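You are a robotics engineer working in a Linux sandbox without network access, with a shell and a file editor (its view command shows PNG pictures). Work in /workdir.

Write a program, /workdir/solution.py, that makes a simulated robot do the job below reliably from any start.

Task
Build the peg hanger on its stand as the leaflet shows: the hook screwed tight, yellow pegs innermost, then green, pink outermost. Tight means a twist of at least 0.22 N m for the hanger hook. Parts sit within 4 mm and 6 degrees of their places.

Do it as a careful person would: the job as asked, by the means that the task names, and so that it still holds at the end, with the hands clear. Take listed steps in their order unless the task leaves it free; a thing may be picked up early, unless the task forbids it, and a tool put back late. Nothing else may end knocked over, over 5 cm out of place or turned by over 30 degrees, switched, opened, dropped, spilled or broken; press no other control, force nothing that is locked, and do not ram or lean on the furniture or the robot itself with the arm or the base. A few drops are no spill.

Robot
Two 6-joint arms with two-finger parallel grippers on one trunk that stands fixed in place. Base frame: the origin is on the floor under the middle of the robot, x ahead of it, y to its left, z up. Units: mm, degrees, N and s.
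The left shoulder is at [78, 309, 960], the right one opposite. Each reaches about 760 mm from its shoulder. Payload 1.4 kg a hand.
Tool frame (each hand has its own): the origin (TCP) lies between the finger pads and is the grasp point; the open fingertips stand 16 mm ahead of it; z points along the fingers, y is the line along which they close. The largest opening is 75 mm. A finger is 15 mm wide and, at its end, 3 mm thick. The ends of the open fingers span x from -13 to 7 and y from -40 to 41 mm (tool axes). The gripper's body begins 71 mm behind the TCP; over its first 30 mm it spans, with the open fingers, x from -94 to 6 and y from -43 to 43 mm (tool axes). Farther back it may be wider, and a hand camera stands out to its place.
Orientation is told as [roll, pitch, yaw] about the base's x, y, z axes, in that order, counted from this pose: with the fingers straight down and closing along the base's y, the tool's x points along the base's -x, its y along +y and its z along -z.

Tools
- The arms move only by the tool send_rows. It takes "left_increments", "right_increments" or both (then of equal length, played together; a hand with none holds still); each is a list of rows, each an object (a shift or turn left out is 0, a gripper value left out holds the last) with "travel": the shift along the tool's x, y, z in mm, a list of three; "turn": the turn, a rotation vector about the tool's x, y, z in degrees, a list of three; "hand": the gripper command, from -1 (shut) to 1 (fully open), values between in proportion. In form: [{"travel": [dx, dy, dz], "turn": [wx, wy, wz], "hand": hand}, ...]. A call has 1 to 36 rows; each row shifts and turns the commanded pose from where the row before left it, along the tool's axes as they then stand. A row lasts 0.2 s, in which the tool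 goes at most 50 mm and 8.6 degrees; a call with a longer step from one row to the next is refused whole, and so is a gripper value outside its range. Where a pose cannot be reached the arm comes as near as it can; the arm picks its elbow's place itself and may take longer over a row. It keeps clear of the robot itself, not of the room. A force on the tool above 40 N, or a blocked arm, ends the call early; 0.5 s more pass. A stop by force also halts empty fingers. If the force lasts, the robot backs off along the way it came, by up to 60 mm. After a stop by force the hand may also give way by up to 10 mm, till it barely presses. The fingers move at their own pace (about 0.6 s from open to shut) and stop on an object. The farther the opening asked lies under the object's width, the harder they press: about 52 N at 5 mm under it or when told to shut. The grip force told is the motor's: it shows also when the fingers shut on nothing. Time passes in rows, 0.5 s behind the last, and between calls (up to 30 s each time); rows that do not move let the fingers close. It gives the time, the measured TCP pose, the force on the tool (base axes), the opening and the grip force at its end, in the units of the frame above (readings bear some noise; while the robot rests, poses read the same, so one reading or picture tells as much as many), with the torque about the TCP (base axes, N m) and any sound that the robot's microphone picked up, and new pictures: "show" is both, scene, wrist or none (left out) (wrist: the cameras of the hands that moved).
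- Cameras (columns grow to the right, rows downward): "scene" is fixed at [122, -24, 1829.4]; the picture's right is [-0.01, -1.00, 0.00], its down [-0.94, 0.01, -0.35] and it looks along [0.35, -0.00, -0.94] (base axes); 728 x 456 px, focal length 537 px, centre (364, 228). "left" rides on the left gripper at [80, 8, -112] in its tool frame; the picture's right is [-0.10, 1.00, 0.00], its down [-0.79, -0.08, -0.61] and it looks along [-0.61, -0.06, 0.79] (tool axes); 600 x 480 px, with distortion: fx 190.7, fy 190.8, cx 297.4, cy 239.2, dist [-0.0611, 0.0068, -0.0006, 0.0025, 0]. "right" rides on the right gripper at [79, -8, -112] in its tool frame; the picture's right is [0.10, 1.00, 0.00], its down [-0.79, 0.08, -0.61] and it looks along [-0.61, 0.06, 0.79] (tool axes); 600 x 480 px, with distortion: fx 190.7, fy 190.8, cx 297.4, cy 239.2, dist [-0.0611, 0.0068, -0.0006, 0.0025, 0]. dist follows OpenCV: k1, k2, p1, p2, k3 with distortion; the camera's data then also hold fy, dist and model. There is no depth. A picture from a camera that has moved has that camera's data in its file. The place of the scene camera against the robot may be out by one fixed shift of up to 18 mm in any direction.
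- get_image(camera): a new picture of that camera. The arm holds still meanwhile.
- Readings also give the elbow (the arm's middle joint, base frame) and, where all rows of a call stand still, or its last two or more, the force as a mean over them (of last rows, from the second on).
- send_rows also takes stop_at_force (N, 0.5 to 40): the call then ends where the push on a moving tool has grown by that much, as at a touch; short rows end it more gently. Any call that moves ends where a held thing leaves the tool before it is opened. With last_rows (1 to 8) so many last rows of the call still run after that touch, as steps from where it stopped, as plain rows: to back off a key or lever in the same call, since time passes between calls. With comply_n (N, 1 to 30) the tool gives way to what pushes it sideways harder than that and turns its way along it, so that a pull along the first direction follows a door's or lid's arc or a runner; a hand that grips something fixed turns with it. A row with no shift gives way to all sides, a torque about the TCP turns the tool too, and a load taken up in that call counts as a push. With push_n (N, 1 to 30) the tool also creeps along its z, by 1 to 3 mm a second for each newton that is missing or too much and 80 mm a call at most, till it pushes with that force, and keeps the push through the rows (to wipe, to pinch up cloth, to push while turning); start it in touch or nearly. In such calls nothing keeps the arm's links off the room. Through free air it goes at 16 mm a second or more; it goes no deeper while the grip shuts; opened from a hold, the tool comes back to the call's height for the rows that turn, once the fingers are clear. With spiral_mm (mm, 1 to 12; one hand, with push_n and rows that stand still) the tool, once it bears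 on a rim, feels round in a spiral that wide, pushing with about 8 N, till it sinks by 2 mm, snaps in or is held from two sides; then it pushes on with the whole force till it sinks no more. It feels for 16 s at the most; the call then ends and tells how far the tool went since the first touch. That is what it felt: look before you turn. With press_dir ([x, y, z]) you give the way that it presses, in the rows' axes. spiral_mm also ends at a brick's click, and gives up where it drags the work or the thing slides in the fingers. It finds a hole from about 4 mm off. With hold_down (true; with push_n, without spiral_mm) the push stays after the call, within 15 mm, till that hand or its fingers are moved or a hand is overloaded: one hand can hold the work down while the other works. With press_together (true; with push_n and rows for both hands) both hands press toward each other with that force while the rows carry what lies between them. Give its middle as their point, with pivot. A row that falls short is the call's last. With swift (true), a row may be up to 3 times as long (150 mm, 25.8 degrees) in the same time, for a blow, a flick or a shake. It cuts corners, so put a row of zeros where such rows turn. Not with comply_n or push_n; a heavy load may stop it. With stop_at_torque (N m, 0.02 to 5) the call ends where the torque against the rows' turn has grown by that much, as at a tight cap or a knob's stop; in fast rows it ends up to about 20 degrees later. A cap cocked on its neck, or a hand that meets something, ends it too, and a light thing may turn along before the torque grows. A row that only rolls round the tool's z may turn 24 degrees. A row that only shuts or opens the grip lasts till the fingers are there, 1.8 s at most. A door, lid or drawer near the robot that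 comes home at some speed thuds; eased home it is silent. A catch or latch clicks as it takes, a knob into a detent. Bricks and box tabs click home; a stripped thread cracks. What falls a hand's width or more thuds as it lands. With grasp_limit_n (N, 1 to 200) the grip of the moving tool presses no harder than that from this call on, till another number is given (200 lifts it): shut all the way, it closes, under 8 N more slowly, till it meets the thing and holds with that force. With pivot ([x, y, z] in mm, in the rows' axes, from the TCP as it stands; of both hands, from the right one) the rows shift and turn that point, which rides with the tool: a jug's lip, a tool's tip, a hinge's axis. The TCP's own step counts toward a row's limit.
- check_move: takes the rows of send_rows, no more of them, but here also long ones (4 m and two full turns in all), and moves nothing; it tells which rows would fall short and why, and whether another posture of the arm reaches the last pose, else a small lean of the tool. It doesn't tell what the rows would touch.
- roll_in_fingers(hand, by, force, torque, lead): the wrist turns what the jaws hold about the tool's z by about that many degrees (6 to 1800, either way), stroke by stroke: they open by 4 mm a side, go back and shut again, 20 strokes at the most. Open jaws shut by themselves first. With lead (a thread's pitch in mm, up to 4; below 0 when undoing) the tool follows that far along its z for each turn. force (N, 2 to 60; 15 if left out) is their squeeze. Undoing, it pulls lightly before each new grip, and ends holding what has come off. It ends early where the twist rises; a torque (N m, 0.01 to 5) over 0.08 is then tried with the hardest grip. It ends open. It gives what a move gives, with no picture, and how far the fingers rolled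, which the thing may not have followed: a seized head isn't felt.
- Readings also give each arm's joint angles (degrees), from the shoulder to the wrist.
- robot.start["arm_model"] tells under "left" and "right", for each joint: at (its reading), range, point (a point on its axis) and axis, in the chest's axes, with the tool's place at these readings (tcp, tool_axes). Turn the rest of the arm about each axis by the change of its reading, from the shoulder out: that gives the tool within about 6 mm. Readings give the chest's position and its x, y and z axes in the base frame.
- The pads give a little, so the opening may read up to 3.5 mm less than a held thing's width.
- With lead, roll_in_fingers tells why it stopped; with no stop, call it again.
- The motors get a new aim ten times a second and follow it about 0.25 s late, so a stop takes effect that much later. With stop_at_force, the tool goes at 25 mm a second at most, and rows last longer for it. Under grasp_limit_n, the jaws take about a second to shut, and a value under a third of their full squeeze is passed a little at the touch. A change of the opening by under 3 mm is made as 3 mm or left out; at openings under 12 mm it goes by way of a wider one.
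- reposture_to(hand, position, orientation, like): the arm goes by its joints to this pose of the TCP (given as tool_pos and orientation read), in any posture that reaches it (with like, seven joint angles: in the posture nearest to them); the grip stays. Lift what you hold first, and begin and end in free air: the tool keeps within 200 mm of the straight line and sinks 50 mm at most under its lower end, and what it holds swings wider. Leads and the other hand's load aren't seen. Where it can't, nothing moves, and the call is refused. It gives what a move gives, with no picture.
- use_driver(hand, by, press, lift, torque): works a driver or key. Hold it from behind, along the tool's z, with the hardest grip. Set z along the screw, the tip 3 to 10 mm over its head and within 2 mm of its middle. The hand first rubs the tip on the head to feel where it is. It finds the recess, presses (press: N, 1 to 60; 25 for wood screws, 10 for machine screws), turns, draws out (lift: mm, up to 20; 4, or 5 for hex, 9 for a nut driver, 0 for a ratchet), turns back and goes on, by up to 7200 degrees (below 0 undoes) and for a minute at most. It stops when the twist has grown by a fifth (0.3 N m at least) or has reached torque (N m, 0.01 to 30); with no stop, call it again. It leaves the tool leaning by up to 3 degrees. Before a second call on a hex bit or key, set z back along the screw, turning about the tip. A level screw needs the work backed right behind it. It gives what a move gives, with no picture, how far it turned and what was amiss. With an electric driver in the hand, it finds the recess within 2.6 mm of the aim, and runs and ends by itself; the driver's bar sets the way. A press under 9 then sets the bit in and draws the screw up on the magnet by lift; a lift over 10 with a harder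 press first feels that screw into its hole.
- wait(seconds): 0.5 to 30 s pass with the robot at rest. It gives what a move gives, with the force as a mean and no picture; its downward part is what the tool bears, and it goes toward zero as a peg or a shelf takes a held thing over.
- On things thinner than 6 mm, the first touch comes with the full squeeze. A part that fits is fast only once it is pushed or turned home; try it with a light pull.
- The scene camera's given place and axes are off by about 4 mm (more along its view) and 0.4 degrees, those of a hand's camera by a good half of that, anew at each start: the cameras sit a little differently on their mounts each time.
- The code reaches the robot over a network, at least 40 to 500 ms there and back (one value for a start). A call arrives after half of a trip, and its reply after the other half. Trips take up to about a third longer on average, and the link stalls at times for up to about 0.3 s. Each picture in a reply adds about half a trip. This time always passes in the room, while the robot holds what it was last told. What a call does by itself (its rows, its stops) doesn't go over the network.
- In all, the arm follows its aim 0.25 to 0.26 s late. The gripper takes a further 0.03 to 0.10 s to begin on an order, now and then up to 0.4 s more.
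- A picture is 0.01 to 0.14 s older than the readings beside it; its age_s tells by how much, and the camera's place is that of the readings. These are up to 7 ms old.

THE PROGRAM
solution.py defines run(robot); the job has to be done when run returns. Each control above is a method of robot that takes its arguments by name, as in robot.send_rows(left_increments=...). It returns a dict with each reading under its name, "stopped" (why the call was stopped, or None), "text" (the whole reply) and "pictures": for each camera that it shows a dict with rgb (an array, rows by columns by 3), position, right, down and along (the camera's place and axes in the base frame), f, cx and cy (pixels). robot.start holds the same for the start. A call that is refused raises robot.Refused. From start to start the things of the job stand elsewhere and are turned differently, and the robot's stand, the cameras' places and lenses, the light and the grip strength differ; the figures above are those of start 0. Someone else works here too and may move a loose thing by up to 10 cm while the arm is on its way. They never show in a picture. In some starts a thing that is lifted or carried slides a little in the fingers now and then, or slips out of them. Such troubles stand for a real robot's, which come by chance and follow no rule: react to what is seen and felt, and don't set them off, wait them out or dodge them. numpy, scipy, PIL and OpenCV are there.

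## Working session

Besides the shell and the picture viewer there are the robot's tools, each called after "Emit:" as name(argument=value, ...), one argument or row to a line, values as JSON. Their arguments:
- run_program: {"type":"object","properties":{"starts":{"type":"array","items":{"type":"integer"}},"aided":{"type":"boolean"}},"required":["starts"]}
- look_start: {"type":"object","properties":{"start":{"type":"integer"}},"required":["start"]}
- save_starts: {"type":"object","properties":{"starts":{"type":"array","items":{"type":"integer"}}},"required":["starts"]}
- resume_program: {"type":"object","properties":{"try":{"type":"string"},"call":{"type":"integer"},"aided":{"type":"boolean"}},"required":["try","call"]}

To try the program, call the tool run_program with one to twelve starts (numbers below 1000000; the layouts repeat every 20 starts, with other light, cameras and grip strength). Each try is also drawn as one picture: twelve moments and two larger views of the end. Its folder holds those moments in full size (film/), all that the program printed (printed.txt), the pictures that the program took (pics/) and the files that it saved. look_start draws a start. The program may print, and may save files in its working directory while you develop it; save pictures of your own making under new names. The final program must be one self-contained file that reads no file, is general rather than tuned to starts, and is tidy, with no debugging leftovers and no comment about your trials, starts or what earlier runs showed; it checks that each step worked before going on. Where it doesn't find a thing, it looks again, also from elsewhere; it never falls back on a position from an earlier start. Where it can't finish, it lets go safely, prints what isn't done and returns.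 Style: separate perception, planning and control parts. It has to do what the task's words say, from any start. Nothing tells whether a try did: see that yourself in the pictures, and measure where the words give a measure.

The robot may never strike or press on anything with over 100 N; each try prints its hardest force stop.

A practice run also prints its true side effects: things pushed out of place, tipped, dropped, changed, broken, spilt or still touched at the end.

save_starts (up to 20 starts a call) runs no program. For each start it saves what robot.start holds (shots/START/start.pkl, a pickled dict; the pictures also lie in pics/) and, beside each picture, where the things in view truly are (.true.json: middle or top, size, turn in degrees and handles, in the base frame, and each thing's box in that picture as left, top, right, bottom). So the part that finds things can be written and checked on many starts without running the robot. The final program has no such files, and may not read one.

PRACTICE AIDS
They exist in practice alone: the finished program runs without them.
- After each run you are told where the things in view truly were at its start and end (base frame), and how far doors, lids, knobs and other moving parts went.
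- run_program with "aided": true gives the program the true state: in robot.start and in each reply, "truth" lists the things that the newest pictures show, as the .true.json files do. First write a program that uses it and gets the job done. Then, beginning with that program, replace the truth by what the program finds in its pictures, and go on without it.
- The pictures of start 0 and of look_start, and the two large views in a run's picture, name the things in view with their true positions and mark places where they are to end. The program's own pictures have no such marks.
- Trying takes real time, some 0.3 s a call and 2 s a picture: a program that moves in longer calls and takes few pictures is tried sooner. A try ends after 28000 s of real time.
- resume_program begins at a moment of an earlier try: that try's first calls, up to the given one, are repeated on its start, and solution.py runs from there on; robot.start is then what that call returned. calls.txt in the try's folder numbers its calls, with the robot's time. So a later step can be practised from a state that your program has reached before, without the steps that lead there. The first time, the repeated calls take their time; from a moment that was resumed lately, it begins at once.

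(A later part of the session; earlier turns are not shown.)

View /workdir/v/a.png

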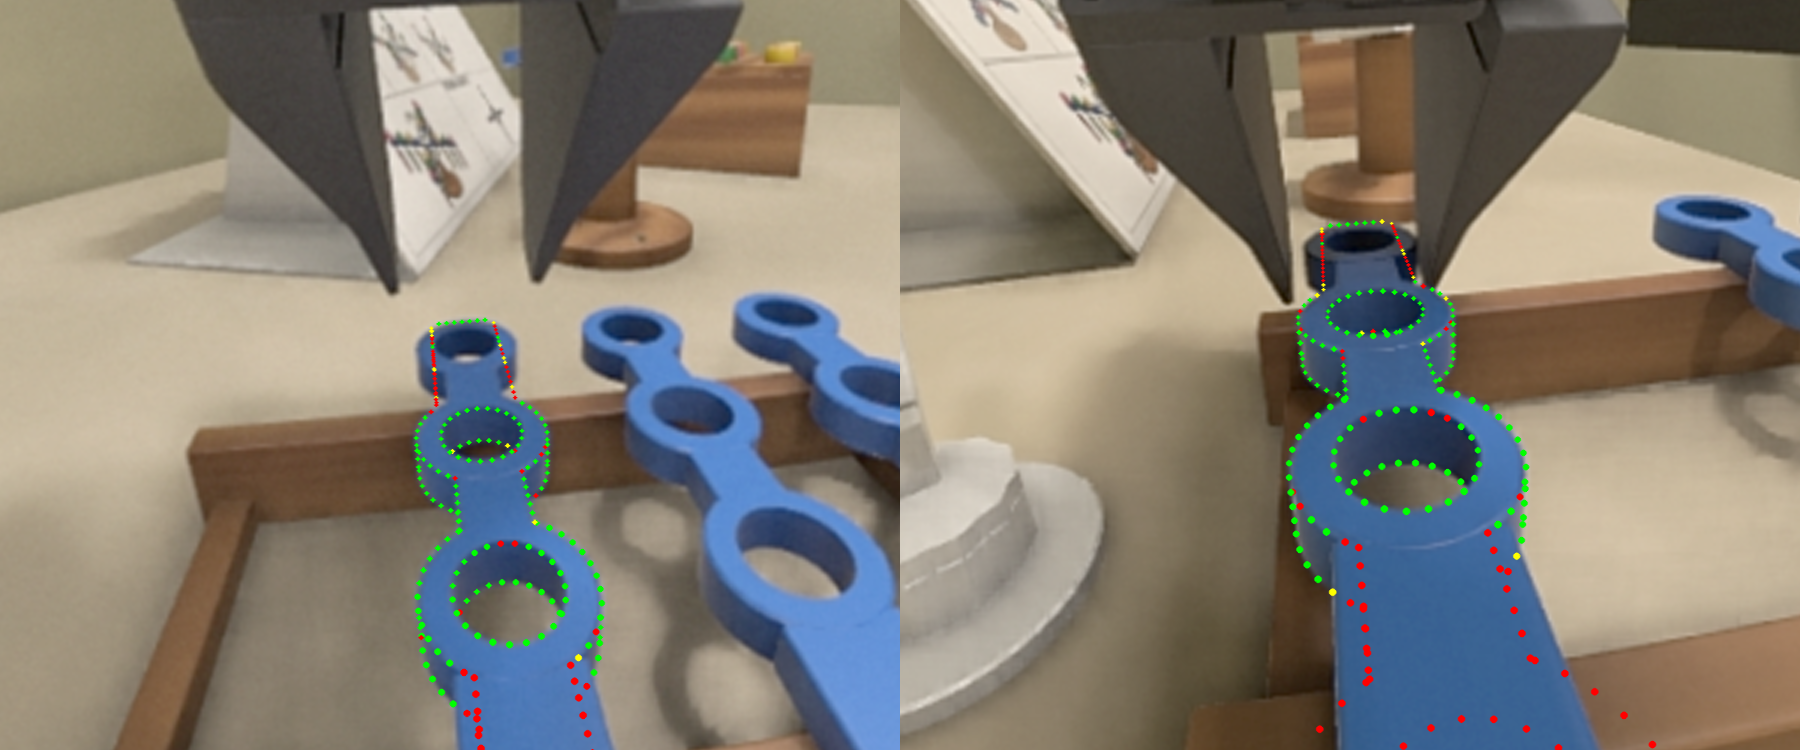

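```bash
cd /workdir; wc -l src/*.py; cat src/a_geometry.py src/b_parts.py
```

```text
   313 src/a_geometry.py
   126 src/b_parts.py
   294 src/c_perception.py
   364 src/d_world.py
   321 src/e_planning.py
   164 src/f_control.py
   531 src/g_job.py
  2113 total
"""Builds the peg hanger on its stand: hub, four arms, hook, then the pegs by colour.

Lengths are in mm and angles in degrees.  A pose is a 4 x 4 matrix.  A twist is a shift
and a rotation vector, both along the outer frame's axes and about the body's own origin.
"""
import collections
import functools
import itertools
from dataclasses import dataclass, field

import cv2
import numpy as np
from scipy.spatial import ConvexHull, cKDTree
from scipy.spatial.transform import Rotation

# ======================================================================================
# Geometry
# ======================================================================================

X, Y, Z = np.eye(3)
RAD = np.pi / 180


def rot(vector):
    return Rotation.from_rotvec(np.asarray(vector, float) * RAD).as_matrix()


def pose(rotation=np.eye(3), position=(0, 0, 0)):
    matrix = np.eye(4)
    matrix[:3, :3], matrix[:3, 3] = rotation, position
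    return matrix


def at(x=0.0, y=0.0, z=0.0, yaw=0.0):
    return pose(rot(yaw * Z), (x, y, z))


def inverse(matrix):
    return pose(matrix[:3, :3].T, -matrix[:3, :3].T @ matrix[:3, 3])


def apply(matrix, points):
    return points @ matrix[:3, :3].T + matrix[:3, 3]


def nudge(matrix, twist):
    return pose(rot(twist[3:]) @ matrix[:3, :3], matrix[:3, 3] + twist[:3])


def shifted(matrix, shift):
    return pose(matrix[:3, :3], matrix[:3, 3] + shift)


def between(start, end):
    """The twist that takes start to end."""
    turn = Rotation.from_matrix(end[:3, :3] @ start[:3, :3].T).as_rotvec() / RAD
    return np.r_[end[:3, 3] - start[:3, 3], turn]


def carried(offset):
    """Maps a body's twist to the twist of a point fixed to it at this offset."""
    matrix = np.eye(6)
    matrix[:3, 3:] = np.cross(np.eye(3), offset).T * RAD
    return matrix


def turned(matrix):
    """Maps a twist along a frame's own axes to the outer axes."""
    return np.kron(np.eye(2), matrix[:3, :3])


def norm(vectors):
    return np.linalg.norm(vectors, axis=-1)


def unit(vectors):
    return vectors / np.maximum(norm(vectors), 1e-9)[..., None]


def facing(direction, position=(0, 0, 0)):
    """A pose whose z axis is the given direction."""
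    z = unit(np.asarray(direction, float))
    x = unit(np.cross(Y if abs(z[1]) < 0.9 else X, z))
    return pose(np.c_[x, np.cross(z, x), z], position)


def nearest_rotation(matrix):
    u, _, vt = np.linalg.svd(matrix)
    return u @ vt


def yaw_of(matrix):
    return np.arctan2(matrix[1, 0] - matrix[0, 1], matrix[0, 0] + matrix[1, 1]) / RAD


def swung(matrix, centre, angle):
    """The pose turned about an upright axis."""
    return at(*centre, angle) @ at(*-centre) @ matrix


def lean(matrix):
    """Degrees between a pose's z axis and the vertical."""
    return np.arccos(np.clip(matrix[2, 2], -1, 1)) / RAD


def dashes(start, end, step):
    """Points and tangents spread along a line."""
    count = max(1, int(norm(end - start) / step))
    points = start + np.outer(np.arange(1, count + 1) / (count + 1), end - start)
    return points, np.tile(unit(end - start), (count, 1))


class Solid:
    """A convex solid: what lies behind all its planes, less its holes."""

    def __init__(self, corners, holes=()):
        self.corners, self.holes = np.asarray(corners, float), holes
        hull = ConvexHull(self.corners)
        self.planes = np.unique(hull.equations.round(5), axis=0)
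        self.sharp, self.soft = [], []
        for facet, corner in itertools.product(range(len(hull.simplices)), range(3)):
            other = hull.neighbors[facet, corner]
            sides = hull.equations[[facet, other]]
            flatness = sides[0, :3] @ sides[1, :3]
            if other > facet and flatness < 0.9999:
                ends = self.corners[np.delete(hull.simplices[facet], corner)]
                (self.sharp if flatness < 0.9 else self.soft).append((ends, sides))

    def distance(self, points):
        return (points @ self.planes[:, :3].T + self.planes[:, 3]).max(-1)

    def span(self, eye, rays, grow):
        """Where along each ray it enters and leaves the solid."""
        slope = rays @ self.planes[:, :3].T
        slope[np.abs(slope) < 1e-9] = 1e-9
        reach = (grow - self.planes[:, :3] @ eye - self.planes[:, 3]) / slope
        return np.where(slope < 0, reach, -1e9).max(1), np.where(slope > 0, reach, 1e9).min(1)

    def hides(self, eye, rays, grow):
        enter, leave = self.span(eye, rays, grow)
        enter, leave = np.maximum(enter, 0), np.minimum(leave, 1)
        hidden = leave > enter
        for hole in self.holes if hidden.any() else ():
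            start, end = hole.span(eye, rays, 0.05 - grow)
            hidden &= (start > enter) | (end < leave)
        return hidden

    def creases(self, step):
        return [dashes(*ends, step) for ends, _ in self.sharp]

    def flanks(self, eye, step):
        """The soft edges along which the eye grazes the solid."""
        return [dashes(*ends, step) for ends, sides in self.soft if np.prod(sides[:, :3] @ eye + sides[:, 3]) < 0]


class Cylinder(Solid):
    def __init__(self, radius, bottom, top, frame=np.eye(4), holes=()):
        self.radius, self.ends, self.frame, self.holes = radius, (bottom, top), frame, holes
        self.origin, self.axis = frame[:3, 3], frame[:3, 2]
        level = self.axis @ self.origin
        self.planes = np.array([[*self.axis, -top - level], [*-self.axis, bottom + level]])
        self.corners = np.vstack([points for points, _ in self.creases(radius / 3)])

    def across(self, vectors):
        return vectors - (vectors @ self.axis)[..., None] * self.axis

    def distance(self, points):
        return np.maximum(super().distance(points), norm(self.across(points - self.origin)) - self.radius)

    def span(self, eye, rays, grow):
        enter, leave = super().span(eye, rays, grow)
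        eye, rays = self.across(eye - self.origin), self.across(rays)
        a, b = (rays ** 2).sum(1) + 1e-12, rays @ eye
        root = np.sqrt(np.maximum(b * b - a * (eye @ eye - (self.radius + grow) ** 2), 0))
        return np.maximum(enter, (-b - root) / a), np.minimum(leave, (-b + root) / a)

    def creases(self, step):
        count = max(12, int(2 * np.pi * self.radius / step))
        angle = (np.arange(count) + 0.5) * 2 * np.pi / count
        outward = np.c_[np.cos(angle), np.sin(angle), np.zeros(count)]
        for z in self.ends:
            yield apply(self.frame, self.radius * outward + z * Z), np.cross(Z, outward) @ self.frame[:3, :3].T

    def flanks(self, eye, step):
        """The two lines along which the eye grazes the cylinder."""
        toward = self.across(eye - self.origin)
        angle = np.arccos(min(1, self.radius / (norm(toward) + 1e-9))) / RAD
        feet = self.origin + self.radius * rot(np.outer((-angle, angle), self.axis)) @ unit(toward)
        return [dashes(*(foot + z * self.axis for z in self.ends), step) for foot in feet]


def box(xs, ys, zs, frame=np.eye(4), holes=()):
    return Solid(apply(frame, np.array(list(itertools.product(xs, ys, zs)), float)), holes)


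def cone(*levels):
    """A round solid from the radius at each of its heights."""
    return Solid([rot(yaw * Z) @ (radius, 0, z) for radius, z in levels for yaw in range(0, 360, 20)])


def both(half):
    return -half, half


class Body:
    """A union of solids, with its edges and clouds of points on and within it."""

    def __init__(self, solids, step=2.5):
        self.solids, self.step = solids, step
        self.corners = np.vstack([solid.corners for solid in solids])
        self.centre = (self.corners.min(0) + self.corners.max(0)) / 2
        self.radius = norm(self.corners - self.centre).max()

    def distance(self, points):
        """Roughly how far each point lies outside; holes count as filled."""
        return np.min([solid.distance(points) for solid in self.solids], axis=0)

    def depth(self, points):
        return np.max([np.min([-solid.distance(points)] + [hole.distance(points) for hole in solid.holes], axis=0)
                       for solid in self.solids], axis=0)

    def hides(self, eye, points, grow):
        return np.any([solid.hides(eye, points - eye, grow) for solid in self.solids], axis=0)

    def sample(self):
        """Keeps those creases of the solids that are still creases of their union."""
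        lines = [line for solid in self.solids for piece in (solid, *solid.holes) for line in piece.creases(self.step)]
        points, tangents = map(np.vstack, zip(*lines))
        u = unit(np.cross(tangents, (0.31, 0.53, 0.79)))
        angles = np.arange(24) * np.pi / 12
        filled = np.mean([self.depth(points + 0.3 * (np.cos(a) * u + np.sin(a) * np.cross(tangents, u))) > 0
                          for a in angles], axis=0)
        sharp = np.abs(np.abs(filled - 0.5) - 0.28) < 0.2
        self.edge_points, self.edge_tangents = points[sharp], tangents[sharp]
        grid = []
        for solid in self.solids:
            axes = [np.linspace(low + 0.01, high - 0.01, int((high - low) / (2 * self.step)) + 3)
                    for low, high in zip(solid.corners.min(0), solid.corners.max(0))]
            grid.append(np.stack(np.meshgrid(*axes), -1).reshape(-1, 3))
        grid = np.vstack(grid)
        depth = self.depth(grid)
        self.cloud = np.vstack([self.edge_points, grid[(depth > 0) & (depth < 1.5 * self.step)]])
        self.core = np.random.default_rng(0).permutation(grid[depth > 0.8])[:60]
        return self

    def outline(self, eye):
        lines = [line for solid in self.solids for line in solid.flanks(eye, self.step)]
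        return map(np.vstack, zip((self.edge_points, self.edge_tangents), *lines))


class Linkage:
    """Kinematics of one arm: a swivel, three parallel hinges and a two-axis wrist."""
    JOINTS = [0, 1, 3, 4, 5, 6]
    SQUARE = np.array([0.0, 0, 90, 0, 90, 0])
    STRAIGHT_ELBOW = 28.0

    def __init__(self, model, chest):
        self.limits = np.array(model["range"], float)[self.JOINTS]
        self.limits[2, 0] = self.STRAIGHT_ELBOW
        self.zero = np.array(model["at"])[self.JOINTS]
        self.points = np.array(model["point"])[self.JOINTS] + chest
        self.axes = unit(np.array(model["axis"])[self.JOINTS])
        self.tool = pose(nearest_rotation(np.array(model["tool_axes"]).T), np.array(model["tcp"]) + chest)
        tool, self.points, axes = self.chain(self.SQUARE)
        self.zero, self.axes, self.tool = self.SQUARE, axes.round(), pose(tool[:3, :3].round(), tool[:3, 3])
        self.points[:, 1] = self.tool[1, 3] = self.points[:, 1].mean()
        self.points[4, 2] = self.points[5, 2] = self.points[3, 2]
        self.points[2, 0] = self.points[1, 0]
        self.base = self.points[0]
        self.signs = (self.axes * [-Z, Y, Y, Y, Z, -X]).sum(1)

    def chain(self, joints):
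        """The tool's pose, and a point on and the direction of each joint's axis."""
        motion, points, axes = np.eye(4), [], []
        for point, axis, turn in zip(self.points, self.axes, rot(self.axes * (joints - self.zero)[:, None])):
            points.append(apply(motion, point))
            axes.append(motion[:3, :3] @ axis)
            motion = motion @ pose(turn, point - turn @ point)
        return motion @ self.tool, np.array(points), np.array(axes)

    def forward(self, joints):
        return self.chain(joints)[0]

    def jacobian(self, joints):
        tool, points, axes = self.chain(joints)
        return np.vstack([np.cross(axes, tool[:3, 3] - points).T * RAD, axes.T])

    def backward(self, tools):
        """Joint angles for one pose or many; beyond reach, the elbow's angle runs on below straight."""
        base, shoulder, elbow, hinge, wrist, _ = self.points
        rotation = tools[..., :3, :3] @ self.tool[:3, :3].T
        centre = tools[..., :3, 3] + rotation @ (wrist - self.tool[:3, 3]) - base
        swivel = np.arctan2(centre[..., 1], centre[..., 0])
        cos, sin = np.cos(swivel)[..., None], np.sin(swivel)[..., None]
        radial = cos * rotation[..., 0, :] + sin * rotation[..., 1, :]
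        sideways = cos * rotation[..., 1, :] - sin * rotation[..., 0, :]
        pitch = np.arctan2(-rotation[..., 2, 0], radial[..., 0])
        link = wrist[0] - hinge[0]
        out = norm(centre[..., :2]) - link * np.cos(pitch) - (shoulder - base)[0]
        up = centre[..., 2] + link * np.sin(pitch) - (shoulder - base)[2]
        upper, fore = norm(elbow - shoulder), norm(hinge - elbow)
        cosine = (out ** 2 + up ** 2 - upper ** 2 - fore ** 2) / (2 * upper * fore)
        bend = np.arccos(np.clip(cosine, -1, 1))
        raised = np.arctan2(out, up) - np.arctan2(fore * np.sin(bend), upper + fore * np.cos(bend))
        folded = bend + np.arcsin((hinge - elbow)[2] / fore) - np.maximum(cosine - 1, 0)
        angles = np.stack([-swivel, raised, folded, (pitch - raised - folded + 1.5 * np.pi) % (2 * np.pi) - np.pi,
                           np.arccos(np.clip(-sideways[..., 0], -1, 1)),
                           np.arctan2(sideways[..., 2], sideways[..., 1])], -1) / RAD
        return self.SQUARE + self.signs * (angles - self.SQUARE)

    def room(self, joints):
        """Degrees left to the nearest joint limit."""
        return np.minimum(joints - self.limits[:, 0], self.limits[:, 1] - joints).min(-1)


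# ======================================================================================
# Shapes of the things and of the robot
# ======================================================================================

TABLE = 740.0
TABLE_AREA = np.array([[320.0, -560.0], [900.0, 560.0]])
POST_TOP, TENON_TOP = 85.5, 98.4
HUB_TOP, STUD_TOP = 27.7, 51.5
SOCKET = 17.5
ARM_THICK, TONGUE, TONGUE_END = 9.2, -70.5, -29.0
RINGS = (-20.0, 20.0, 60.0)
RAIL_TOP, RACK_TOP = 26.8, 90.0
PEG_HEAD, PEG_HANDLES, PEG_LENGTH = 13.2, 39.5, 92.0
HOOK_EYE, HOOK_HOME, THREAD_PITCH = 52.5, HUB_TOP + ARM_THICK, 2.5
RACK_HOLES = [(x, y) for x in (-50, 0, 50) for y in (-69, -23, 23, 69)]
PEG_COLOURS = ("yellow", "green", "pink")
ON_RAILS = at(z=RAIL_TOP + ARM_THICK)


@dataclass(eq=False)
class Part:
    """A kind of thing: its shape, by how many equal steps it can be turned, and how it may lie."""
    name: str
    body: Body
    symmetry: int
    rests: list = field(default_factory=lambda: [np.eye(4)])


def lying(body, *downs):
    """The poses in which a body lies on the table with about these of its directions downward."""
    planes = ConvexHull(body.corners).equations
    centre = body.core.mean(0)
    feet = centre - (planes[:, :3] @ centre + planes[:, 3])[:, None] * planes[:, :3]
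    stable = planes[(feet @ planes[:, :3].T + planes[:, 3]).max(1) < 0.3]
    faces = [stable[(stable[:, :3] @ down).argmax()] for down in downs]
    return [pose(Rotation.align_vectors(-Z, face[:3])[0].as_matrix(), -face[3] * Z) for face in faces]


TENON = Part("tenon", Body([box(both(7.85), both(7.85), (POST_TOP - 0.5, TENON_TOP))], 1.5).sample(), 4)


def stand_part():
    return Part("stand", Body([Cylinder(49.6, 0, 11.2), Cylinder(16.2, 11, POST_TOP), *TENON.body.solids]).sample(), 4)


def hub_part():
    sockets = [box((SOCKET - 4.15, SOCKET + 4.15), both(6.25), (4, HUB_TOP + 1), at(yaw=yaw))
               for yaw in range(0, 360, 90)]
    body = Body([box(both(26), both(26), (0, HUB_TOP), holes=sockets), Cylinder(4.7, HUB_TOP - 1, STUD_TOP)]).sample()
    return Part("hub", body, 4, lying(body, -Z, X, X + 1.2 * Z))


def arm_part():
    flat = (-ARM_THICK, 0)
    rings = [Cylinder(14.9, *flat, at(x), [Cylinder(9.25, -ARM_THICK - 0.1, 0.1, at(x))]) for x in RINGS]
    necks = [box((x + 11, x + 29), both(6.95), flat) for x in RINGS[:2]]
    bar = box((-75, RINGS[0] - 10), both(9.85), flat)
    tongue = box((TONGUE - 3.9, TONGUE + 3.9), both(5.9), (TONGUE_END, -1))
    body = Body(rings + necks + [bar, tongue]).sample()
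    return Part("arm", body, 1, lying(body, -Z, Y, -Y, Z))


def hook_part():
    upright = pose(rot(90 * X), (0, 0, HOOK_EYE))
    mouth = Solid([(x, y, z + HOOK_EYE) for x, z in ((0, 0), (-40, -8), (-40, -40), (0, -40)) for y in both(3.85)])
    eye = Cylinder(22, *both(3.75), upright, [Cylinder(15, *both(3.85), upright), mouth])
    body = Body([Cylinder(26, 0, 4.8), Cylinder(14.2, 4, 20), Cylinder(4.3, 19, 33), eye]).sample()
    return Part("hook", body, 1, lying(body, -Z, Y + 0.3 * Z, 0.3 * Z - Y))


def peg_part():
    profile = ((7.3, -PEG_HANDLES), (5.4, -PEG_HANDLES), (2.2, -62), (-0.1, -66), (-0.1, -68), (5.5, -68))
    handles = [Solid([(x, side * y, z) for x in both(4) for y, z in profile]) for side in (-1, 1)]
    jaws = Solid([(x, y, z) for x in both(4) for half, z in ((5.5, -67.9), (5.5, -80), (2.8, -PEG_LENGTH)) for y in both(half)])
    knob = [Cylinder(11.1, -PEG_HEAD, 0), Cylinder(8.9, -21, -PEG_HEAD + 1), cone((8.8, -20.9), (1.9, -28))]
    body = Body([*knob, Cylinder(1.9, -52, -22), *handles, jaws]).sample()
    return Part("peg", body, 1, lying(body, X, Y))


def rack_part():
    legs = [box(both(75), (95.4, 104.6), (0, RACK_TOP), at(yaw=yaw)) for yaw in (0, 180)]
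    return Part("rack", Body([box(both(75), both(104.6), (RACK_TOP - 8, RACK_TOP))] + legs, 4).sample(), 2)


def rails_part():
    rails = [box((x - 4.8, x + 4.8), both(100), (0, RAIL_TOP)) for x in (-46, 40)]
    ties = [box((-46, 40), (y - 4, y + 4), (0, 8)) for y in both(96)]
    return Part("rails", Body(rails + ties).sample(), 1)


def leaflet_part():
    return Part("leaflet", Body([box((0, 298), both(210.5), (-2, 0))], 5).sample(), 1,
                [pose(rot(-56.5 * Y), (0, 0, 3))])


STAND, HUB, ARM, HOOK, PEG = stand_part(), hub_part(), arm_part(), hook_part(), peg_part()
RACK, RAILS, LEAFLET = rack_part(), rails_part(), leaflet_part()

FINGER_TIP = ((6, 16, 3), (-7, 16, 3), (-17, 4, 5), (-35, -18, 9), (5.5, -18, 10), (5.5, 0, 7))
FINGER_ROOT = ((-35, -18, 9), (5.5, -18, 10), (5.5, -62, 25), (-55, -33, 10), (-55, -62, 25))
FINGER_HEEL = ((-55, -33, 10), (-95, -47, 6), (-95, -62, 12), (-55, -62, 25))


def finger(side):
    """One finger with its pad in the plane y = 0; each corner is x, z and the thickness there."""
    return Body([Solid([(x, side * y, z) for x, z, thick in piece for y in (0, thick)])
                 for piece in (FINGER_TIP, FINGER_ROOT, FINGER_HEEL)])


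FINGERS = {side: finger(side) for side in (-1, 1)}
PALM = Body([box((-94, 6), both(43), (-101, -66)), Cylinder(32, -205, -100, at(-44))])
CAMERA_POD = Body([box((74, 102), both(21), (-136, -106)), box((-20, 80), both(12), (-130, -112))])
UPPER_ARM = Body([Cylinder(48, -30, 300)])
WRIST = Body([Cylinder(48, -45, 85)])


def gripper(opening):
    """The bodies of a gripper, each with its pose in the tool frame."""
    return [(body, at(y=side * opening / 2)) for side, body in FINGERS.items()] + [(PALM, at()), (CAMERA_POD, at())]


def links(points):
    """The bodies of an arm's links, given the points on its joints' axes."""
    return [(body, facing(points[i + 1] - points[i], points[i])) for i, body in ((1, UPPER_ARM), (2, UPPER_ARM), (3, WRIST))]
```

```bash
cd /workdir; cat src/c_perception.py
```

```text
# ======================================================================================
# Perception
# ======================================================================================

RANDOM = np.random.default_rng(0)
GOOD_FIT = 0.55
RESTING = np.array([1, 1, 0, 0, 0, 1.0])


def spread(shift, turn):
    return np.array([shift] * 3 + [turn] * 3, float)


class View:
    """One picture with its lens, its edges and its colours."""

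    def __init__(self, camera, picture):
        self.camera = camera
        self.image = picture["rgb"].astype(np.float32)
        self.size = np.array(self.image.shape[1::-1])
        self.focal = np.array([picture["f"], picture.get("fy", picture["f"])])
        self.middle = np.array([picture["cx"], picture["cy"]]) - 0.5
        self.distortion = np.array(picture.get("dist", np.zeros(5)), float)
        axes = np.array([picture["right"], picture["down"], picture["along"]]).T
        self.told = self.pose = pose(nearest_rotation(axes), picture["position"])
        self.smooth = cv2.GaussianBlur(self.image, (0, 0), 0.9)
        self.edge_distance = self.edge_distances()
        self.colours = self.classify(self.table_colour())

    def project(self, points):
        local = apply(inverse(self.pose), points)
        flat = np.clip(local[..., :2] / np.maximum(local[..., 2:], 1), -2.2, 2.2)
        x, y = flat[..., 0], flat[..., 1]
        r = x * x + y * y
        k1, k2, p1, p2, k3 = self.distortion
        gain = 1 + r * (k1 + r * (k2 + r * k3))
        bent = [x * gain + 2 * p1 * x * y + p2 * (r + 2 * x * x), y * gain + p1 * (r + 2 * y * y) + 2 * p2 * x * y]
        return np.stack(bent, -1) * self.focal + self.middle

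    def shows(self, points):
        local, pixels = apply(inverse(self.pose), points), self.project(points)
        return ((local[..., 2] > 20) & (norm(local[..., :2]) < 2.1 * local[..., 2])
                & (pixels > 5).all(-1) & (pixels < self.size - 6).all(-1))

    def on_level(self, pixels, height):
        """Where the rays through these pixels meet a level plane; those that miss it go far off."""
        lens = np.array([[self.focal[0], 0, self.middle[0]], [0, self.focal[1], self.middle[1]], [0, 0, 1]])
        flat = cv2.undistortPointsIter(pixels.reshape(-1, 1, 2).astype(float), lens, self.distortion, None, None,
                                       (3, 30, 1e-8)).reshape(-1, 2)
        rays = np.c_[flat, np.ones(len(flat))] @ self.pose[:3, :3].T
        return self.pose[:3, 3] + rays * ((height - self.pose[2, 3]) / np.minimum(rays[:, 2], -1e-3))[:, None]

    def cells(self, points):
        """Row and column of each point."""
        pixels = np.clip(self.project(points) + 0.5, 0, self.size - 1).astype(int)
        return pixels[..., 1], pixels[..., 0]

    def edge_distances(self):
        """For eight directions, how far each pixel is from an edge that faces that way."""
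        gx, gy = cv2.Sobel(self.smooth, cv2.CV_32F, 1, 0), cv2.Sobel(self.smooth, cv2.CV_32F, 0, 1)
        channel = (gx * gx + gy * gy).argmax(2)[..., None]
        gx, gy = (np.take_along_axis(g, channel, 2)[..., 0] for g in (gx, gy))
        edges = cv2.Canny(gx.astype(np.int16), gy.astype(np.int16), 22, 40, L2gradient=True) > 0
        angle = np.arctan2(gy, gx)
        return np.stack([cv2.distanceTransform((~edges | (np.abs(np.sin(angle - k * np.pi / 8)) > 0.36)).astype(np.uint8),
                                               cv2.DIST_L2, 3) for k in range(8)])

    def table_colour(self):
        grid = np.stack(np.meshgrid(*np.linspace(*TABLE_AREA, 70).T, [TABLE]), -1).reshape(-1, 3)
        colours = self.smooth[self.cells(grid[self.shows(grid)])]
        red, green, blue = np.log(colours + 4).T
        beige = colours[(np.abs(red - green - 0.12) < 0.14) & (np.abs(blue - green + 0.3) < 0.17) & (green > 4)]
        return np.median(beige, axis=0) if len(beige) > 20 else np.array([160.0, 142, 110])

    def classify(self, table):
        """Masks of the parts' colours, judged against the table's so that the light drops out."""
        red, green, blue = np.moveaxis(np.log((self.smooth + 4) / (table + 4)), 2, 0)
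        reddish, bluish = red - green, blue - green
        return {"blue": (reddish < -0.11) & (bluish > 0.34),
                "pink": (reddish > 0.28) & (bluish > 0.12),
                "green": (reddish < -0.3) & (bluish < 0.05),
                "yellow": (np.abs(reddish - 0.05) < 0.2) & (bluish < -0.45 - np.maximum(reddish - 0.12, 0) * 4),
                "wood": (reddish > 0.15) & (bluish < 0.05) & (bluish > -0.65),
                "white": (np.abs(reddish + 0.03) < 0.11) & (np.abs(bluish - 0.17) < 0.115) & (green > -0.55)}

    def seek_edges(self, pixels, normals, reach):
        """For each pixel, how far along its normal the likeliest edge lies, and whether there is one."""
        steps = np.arange(-reach - 1, reach + 1.01, 0.5)
        line = pixels[:, None] + steps[None, :, None] * normals[:, None]
        along = (normals[:, ::-1] * (1, -1))[:, None]
        profile = sum(cv2.remap(self.image, (line + side * along).astype(np.float32), None, cv2.INTER_CUBIC,
                                borderMode=cv2.BORDER_REPLICATE) for side in (-0.7, 0, 0.7)) / 3
        slope = norm(profile[:, 2:] - profile[:, :-2]) / np.sqrt(3)
        before, here, after, steps = slope[:, :-2], slope[:, 1:-1], slope[:, 2:], steps[2:-2]
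        score = ((here >= before) & (here > after) & (here > 3)) * np.sqrt(here) * np.exp(-0.5 * (steps / (0.6 * reach)) ** 2)
        best = np.arange(len(pixels)), score.argmax(1)
        fine = 0.25 * (before - after)[best] / np.minimum((before - 2 * here + after)[best], -1e-6)
        return steps[best[1]] + fine, score[best] > 0


@dataclass
class Fit:
    """A part's pose in a picture; pull is the twist by which the guess held it back."""
    pose: np.ndarray
    pull: np.ndarray
    covariance: np.ndarray
    quality: float
    seen: float


@dataclass
class Features:
    """What a picture should show of a part, in the part's frame: edges, points within, and points just outside."""
    points: np.ndarray
    normals: np.ndarray
    weights: np.ndarray
    outer: np.ndarray
    core: np.ndarray
    halo: np.ndarray
    seen: float


def octant(normals):
    return np.round(np.arctan2(normals[..., 1], normals[..., 0]) * 8 / np.pi).astype(int) % 8


class Matcher:
    """Fits one part's shape to one picture, among bodies that may hide it."""

    def __init__(self, view, part, colour, screens, alike=()):
        self.view, self.body, self.mask = view, part.body, view.colours[colour]
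        self.eye, self.screens, self.alike = view.pose[:3, 3], screens, alike
        self.shaded = 0.75 if colour == "white" and view.camera != "scene" else 0.5

    def unhidden(self, points, screens=None):
        """Which of these points are in the picture and behind no other body."""
        clear = self.view.shows(points)
        rays = points - self.eye
        for body, place, grow in self.screens if screens is None else screens:
            centre = apply(place, body.centre) - self.eye
            nearest = np.clip(rays @ centre / (rays ** 2).sum(1), 0, 1)[:, None] * rays
            near = np.flatnonzero(clear & (norm(nearest - centre) < body.radius + grow))
            if len(near):
                back = inverse(place)
                clear[near] = ~body.hides(apply(back, self.eye), apply(back, points[near]), grow)
        return clear

    def features(self, place):
        eye = apply(inverse(place), self.eye)
        points, tangents = self.body.outline(eye)
        front = ~self.body.hides(eye, points, -0.15)
        points, tangents = points[front], tangents[front]
        clear = self.unhidden(apply(place, points))
        points, tangents = points[clear], tangents[clear]
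        run = self.view.project(apply(place, points + 0.1 * tangents)) - self.view.project(apply(place, points))
        weights = np.minimum(2, norm(run) * 10 * self.body.step / 3)
        core = self.body.core[self.unhidden(apply(place, self.body.core))]
        aside = unit(np.cross(points - eye, tangents)) * (norm(points - eye) * 3.5 / self.view.focal[0])[:, None]
        beyond = eye + 8 * (np.vstack([points + aside, points - aside]) - eye)
        outside = ~self.body.hides(eye, beyond, 0.7)
        beyond = RANDOM.permutation(beyond[outside])[:100]
        halo = eye + (beyond[self.unhidden(apply(place, beyond), self.alike)] - eye) / 8
        return Features(points, unit(run)[:, ::-1] * (-1, 1), weights, outside.reshape(2, -1).any(0), core, halo, clear.mean())

    def coloured(self, points):
        """The share of these points that show the part's colour."""
        return self.mask[self.view.cells(points)].sum(-1) / max(1, points.shape[-2])

    def search(self, place, covariance, features):
        """The best-looking pose within the given uncertainty, by repeated sampling."""
        weights = features.weights
        some = RANDOM.choice(len(weights), min(len(weights), 90), replace=False, p=weights / weights.sum())
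        direction = octant(features.normals[some])
        root = np.linalg.cholesky(covariance)
        blur = self.blur(place, covariance)
        draws = np.vstack([np.zeros(6), RANDOM.normal(size=(int(np.clip(150 * blur, 200, 2500)), 6))])
        for shrink in (0.4, 0.25, 0.15, 0.1, 0.06, 0.03):
            cap = np.clip(1.5 * blur * shrink, 2.5, 8)
            twists = draws @ root.T
            turns, origins = (rot(twists[:, 3:]) @ place[:3, :3]).transpose(0, 2, 1), place[:3, 3] + twists[:, None, :3]
            gaps = self.view.edge_distance[(direction, *self.view.cells(features.points[some] @ turns + origins))]
            cost = (np.minimum(gaps, cap).mean(1) / cap + 0.004 * (draws ** 2).sum(1)
                    + 0.5 * self.coloured(features.halo[:30] @ turns + origins)
                    - 0.5 * self.coloured(features.core[:24] @ turns + origins))
            best = draws[np.argsort(cost)[:15]]
            draws = np.vstack([best, np.repeat(best, 20, 0) + 1.3 * shrink * RANDOM.normal(size=(300, 6))])
        return nudge(place, root @ best[0])

    def slopes(self, place, points):
        """Pixels of these points, and how they move with a twist of the part."""
        pixels = self.view.project(apply(place, points))
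        moved = [self.view.project(apply(nudge(place, 0.01 * axis), points)) for axis in np.eye(6)]
        return pixels, np.stack([(other - pixels) / 0.01 for other in moved], -1)

    def blur(self, place, covariance):
        """The uncertainty in pixels."""
        slopes = self.slopes(place, self.body.core[:12])[1]
        return np.sqrt(np.einsum("nij,jk,nik->n", slopes, covariance, slopes).mean())

    def fit(self, guess, covariance):
        """The pose near a guess at which the edges agree best; None if too little is in sight."""
        place, features = guess, self.features(guess)
        covariance = covariance + 1e-4 * np.eye(6)
        if features.weights.sum() > 8 and self.blur(guess, covariance) > 1:
            place = self.search(guess, covariance, features)
            features = self.features(place)
        points, normals, weights = features.points, features.normals, features.weights
        if weights.sum() <= 8 or features.seen < 0.2:
            return None
        stiffness = np.linalg.inv(covariance)
        for reach in (2.5, 2, 1.5, 1.5):
            pixels, slopes = self.slopes(place, points)
            offsets, found = self.view.seek_edges(pixels, normals, reach)
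            slopes = np.einsum("ni,nij->nj", normals, slopes)
            step, drift = np.zeros(6), between(guess, place)
            for _ in range(4):
                trust = weights * found / (1 + ((offsets - slopes @ step) / (0.35 * reach)) ** 2) / 0.5 ** 2
                information = slopes.T @ (slopes * trust[:, None])
                step = np.linalg.solve(information + stiffness, slopes.T @ (trust * offsets) - stiffness @ drift)
            place = nudge(place, step)
        on_edge = self.view.edge_distance[(octant(normals), *self.view.cells(apply(place, points)))] < 1.5
        quality = np.average(on_edge & found & (np.abs(offsets - slopes @ step) < 0.9),
                             weights=weights * np.where(features.outer, 1, 0.35))
        if len(features.core) > 3:
            quality *= min(1, self.shaded + self.coloured(apply(place, features.core)))
        if len(features.halo) > 8:
            quality *= min(1, 1.2 - self.coloured(apply(place, features.halo)))
        information += 1e-3 * np.eye(6)
        drift = between(guess, place)
        unbiased = np.linalg.solve(information, stiffness @ drift)
        return Fit(place, unbiased, np.linalg.inv(information) + self.shape_doubt(place), quality, features.seen)

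    def contrast(self, place):
        """How sharply the picture changes across the part's edges if it has this pose."""
        features = self.features(place)
        pixels, aside = self.view.project(apply(place, features.points)), 0.7 * features.normals
        sides = cv2.remap(self.view.smooth, np.float32([pixels + aside, pixels - aside]), None, cv2.INTER_LINEAR)
        return np.average(np.sqrt(norm(sides[0] - sides[1])), weights=features.weights)

    def shape_doubt(self, place):
        """Covariance that stays however many edges agree, as shading and shape shift them all alike."""
        ray = apply(place, self.body.centre) - self.eye
        pixel = norm(ray) / self.view.focal[0]
        sideways, turn = 0.12 + 0.2 * pixel, 0.002 + 0.3 * pixel / self.body.radius
        sigma = np.array([sideways, sideways, sideways + 0.7 * turn * norm(ray)] + [turn / RAD] * 3)
        root = carried(-place[:3, :3] @ self.body.centre) @ turned(facing(ray)) * sigma
        return root @ root.T

    def hunt(self, rests, yaws, claimed, area, tries):
        """Fits of the part wherever its colour shows on the table outside the claimed bodies, best first."""
        mask = cv2.morphologyEx(self.mask.astype(np.uint8), cv2.MORPH_OPEN, np.ones((2, 2)))
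        pixels = np.argwhere(mask)[:, ::-1]
        guesses, scores = [], []
        for rest in rests if len(pixels) else ():
            middle = apply(rest, self.body.core).mean(0)
            spots = self.view.on_level(RANDOM.permutation(pixels)[:20000], TABLE + middle[2])
            spots = spots[((spots[:, :2] > area[0]) & (spots[:, :2] < area[1])).all(1)]
            spots = spots[np.unique((spots[:, :2] // (self.body.radius / 9)), axis=0, return_index=True)[1]]
            spots = spots[self.unhidden(spots) & self.unhidden(2 * spots - self.eye, claimed)]
            spots = RANDOM.permutation(spots)[:500]
            for yaw in yaws if len(spots) else ():
                base = at(yaw=yaw) @ shifted(rest, -middle)
                scores.append(self.rough_scores(base, spots))
                guesses += [(base, spot) for spot in spots]
        fits, tried = [], []
        for index in np.argsort(-np.concatenate(scores))[:3000] if scores else ():
            guess = shifted(*guesses[index])
            marks = apply(guess, self.body.core[:8])
            if all(norm(marks - other).mean() > 0.35 * self.body.radius for other in tried):
                tried.append(marks)
                fits.append(self.fit(guess, self.leeway(guess)))
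                if len(tried) == tries:
                    break
        return sorted(filter(None, fits), key=lambda fit: -fit.quality * min(1, 0.5 + fit.seen))

    def leeway(self, guess):
        """Covariance of a guess that comes from a hunt."""
        scatter = RESTING * spread(self.body.radius / 9 + 2, 7) + spread(0.012 * norm(guess[:3, 3] - self.eye), 1)
        return np.diag(scatter ** 2)

    def rough_scores(self, base, spots):
        """How well colour and edges agree if the part, turned as base, lay at each of these spots."""
        eye = apply(inverse(shifted(base, np.median(spots, axis=0))), self.eye)
        points, tangents = self.body.outline(eye)
        some = RANDOM.permutation(len(points))[:140]
        some = some[~self.body.hides(eye, points[some], -0.15)]
        points = apply(base, points[some]) + spots[:, None]
        run = self.view.project(points + tangents[some] @ base[:3, :3].T) - self.view.project(points)
        direction = octant(run[..., ::-1] * (-1, 1))
        cap = np.maximum(3, self.view.focal[0] * self.body.radius / 6 / norm(spots - self.eye))[:, None]
        gaps = np.minimum(self.view.edge_distance[(direction, *self.view.cells(points))] / cap, 1).mean(1)
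        return self.coloured(apply(base, self.body.core) + spots[:, None]) - gaps
```

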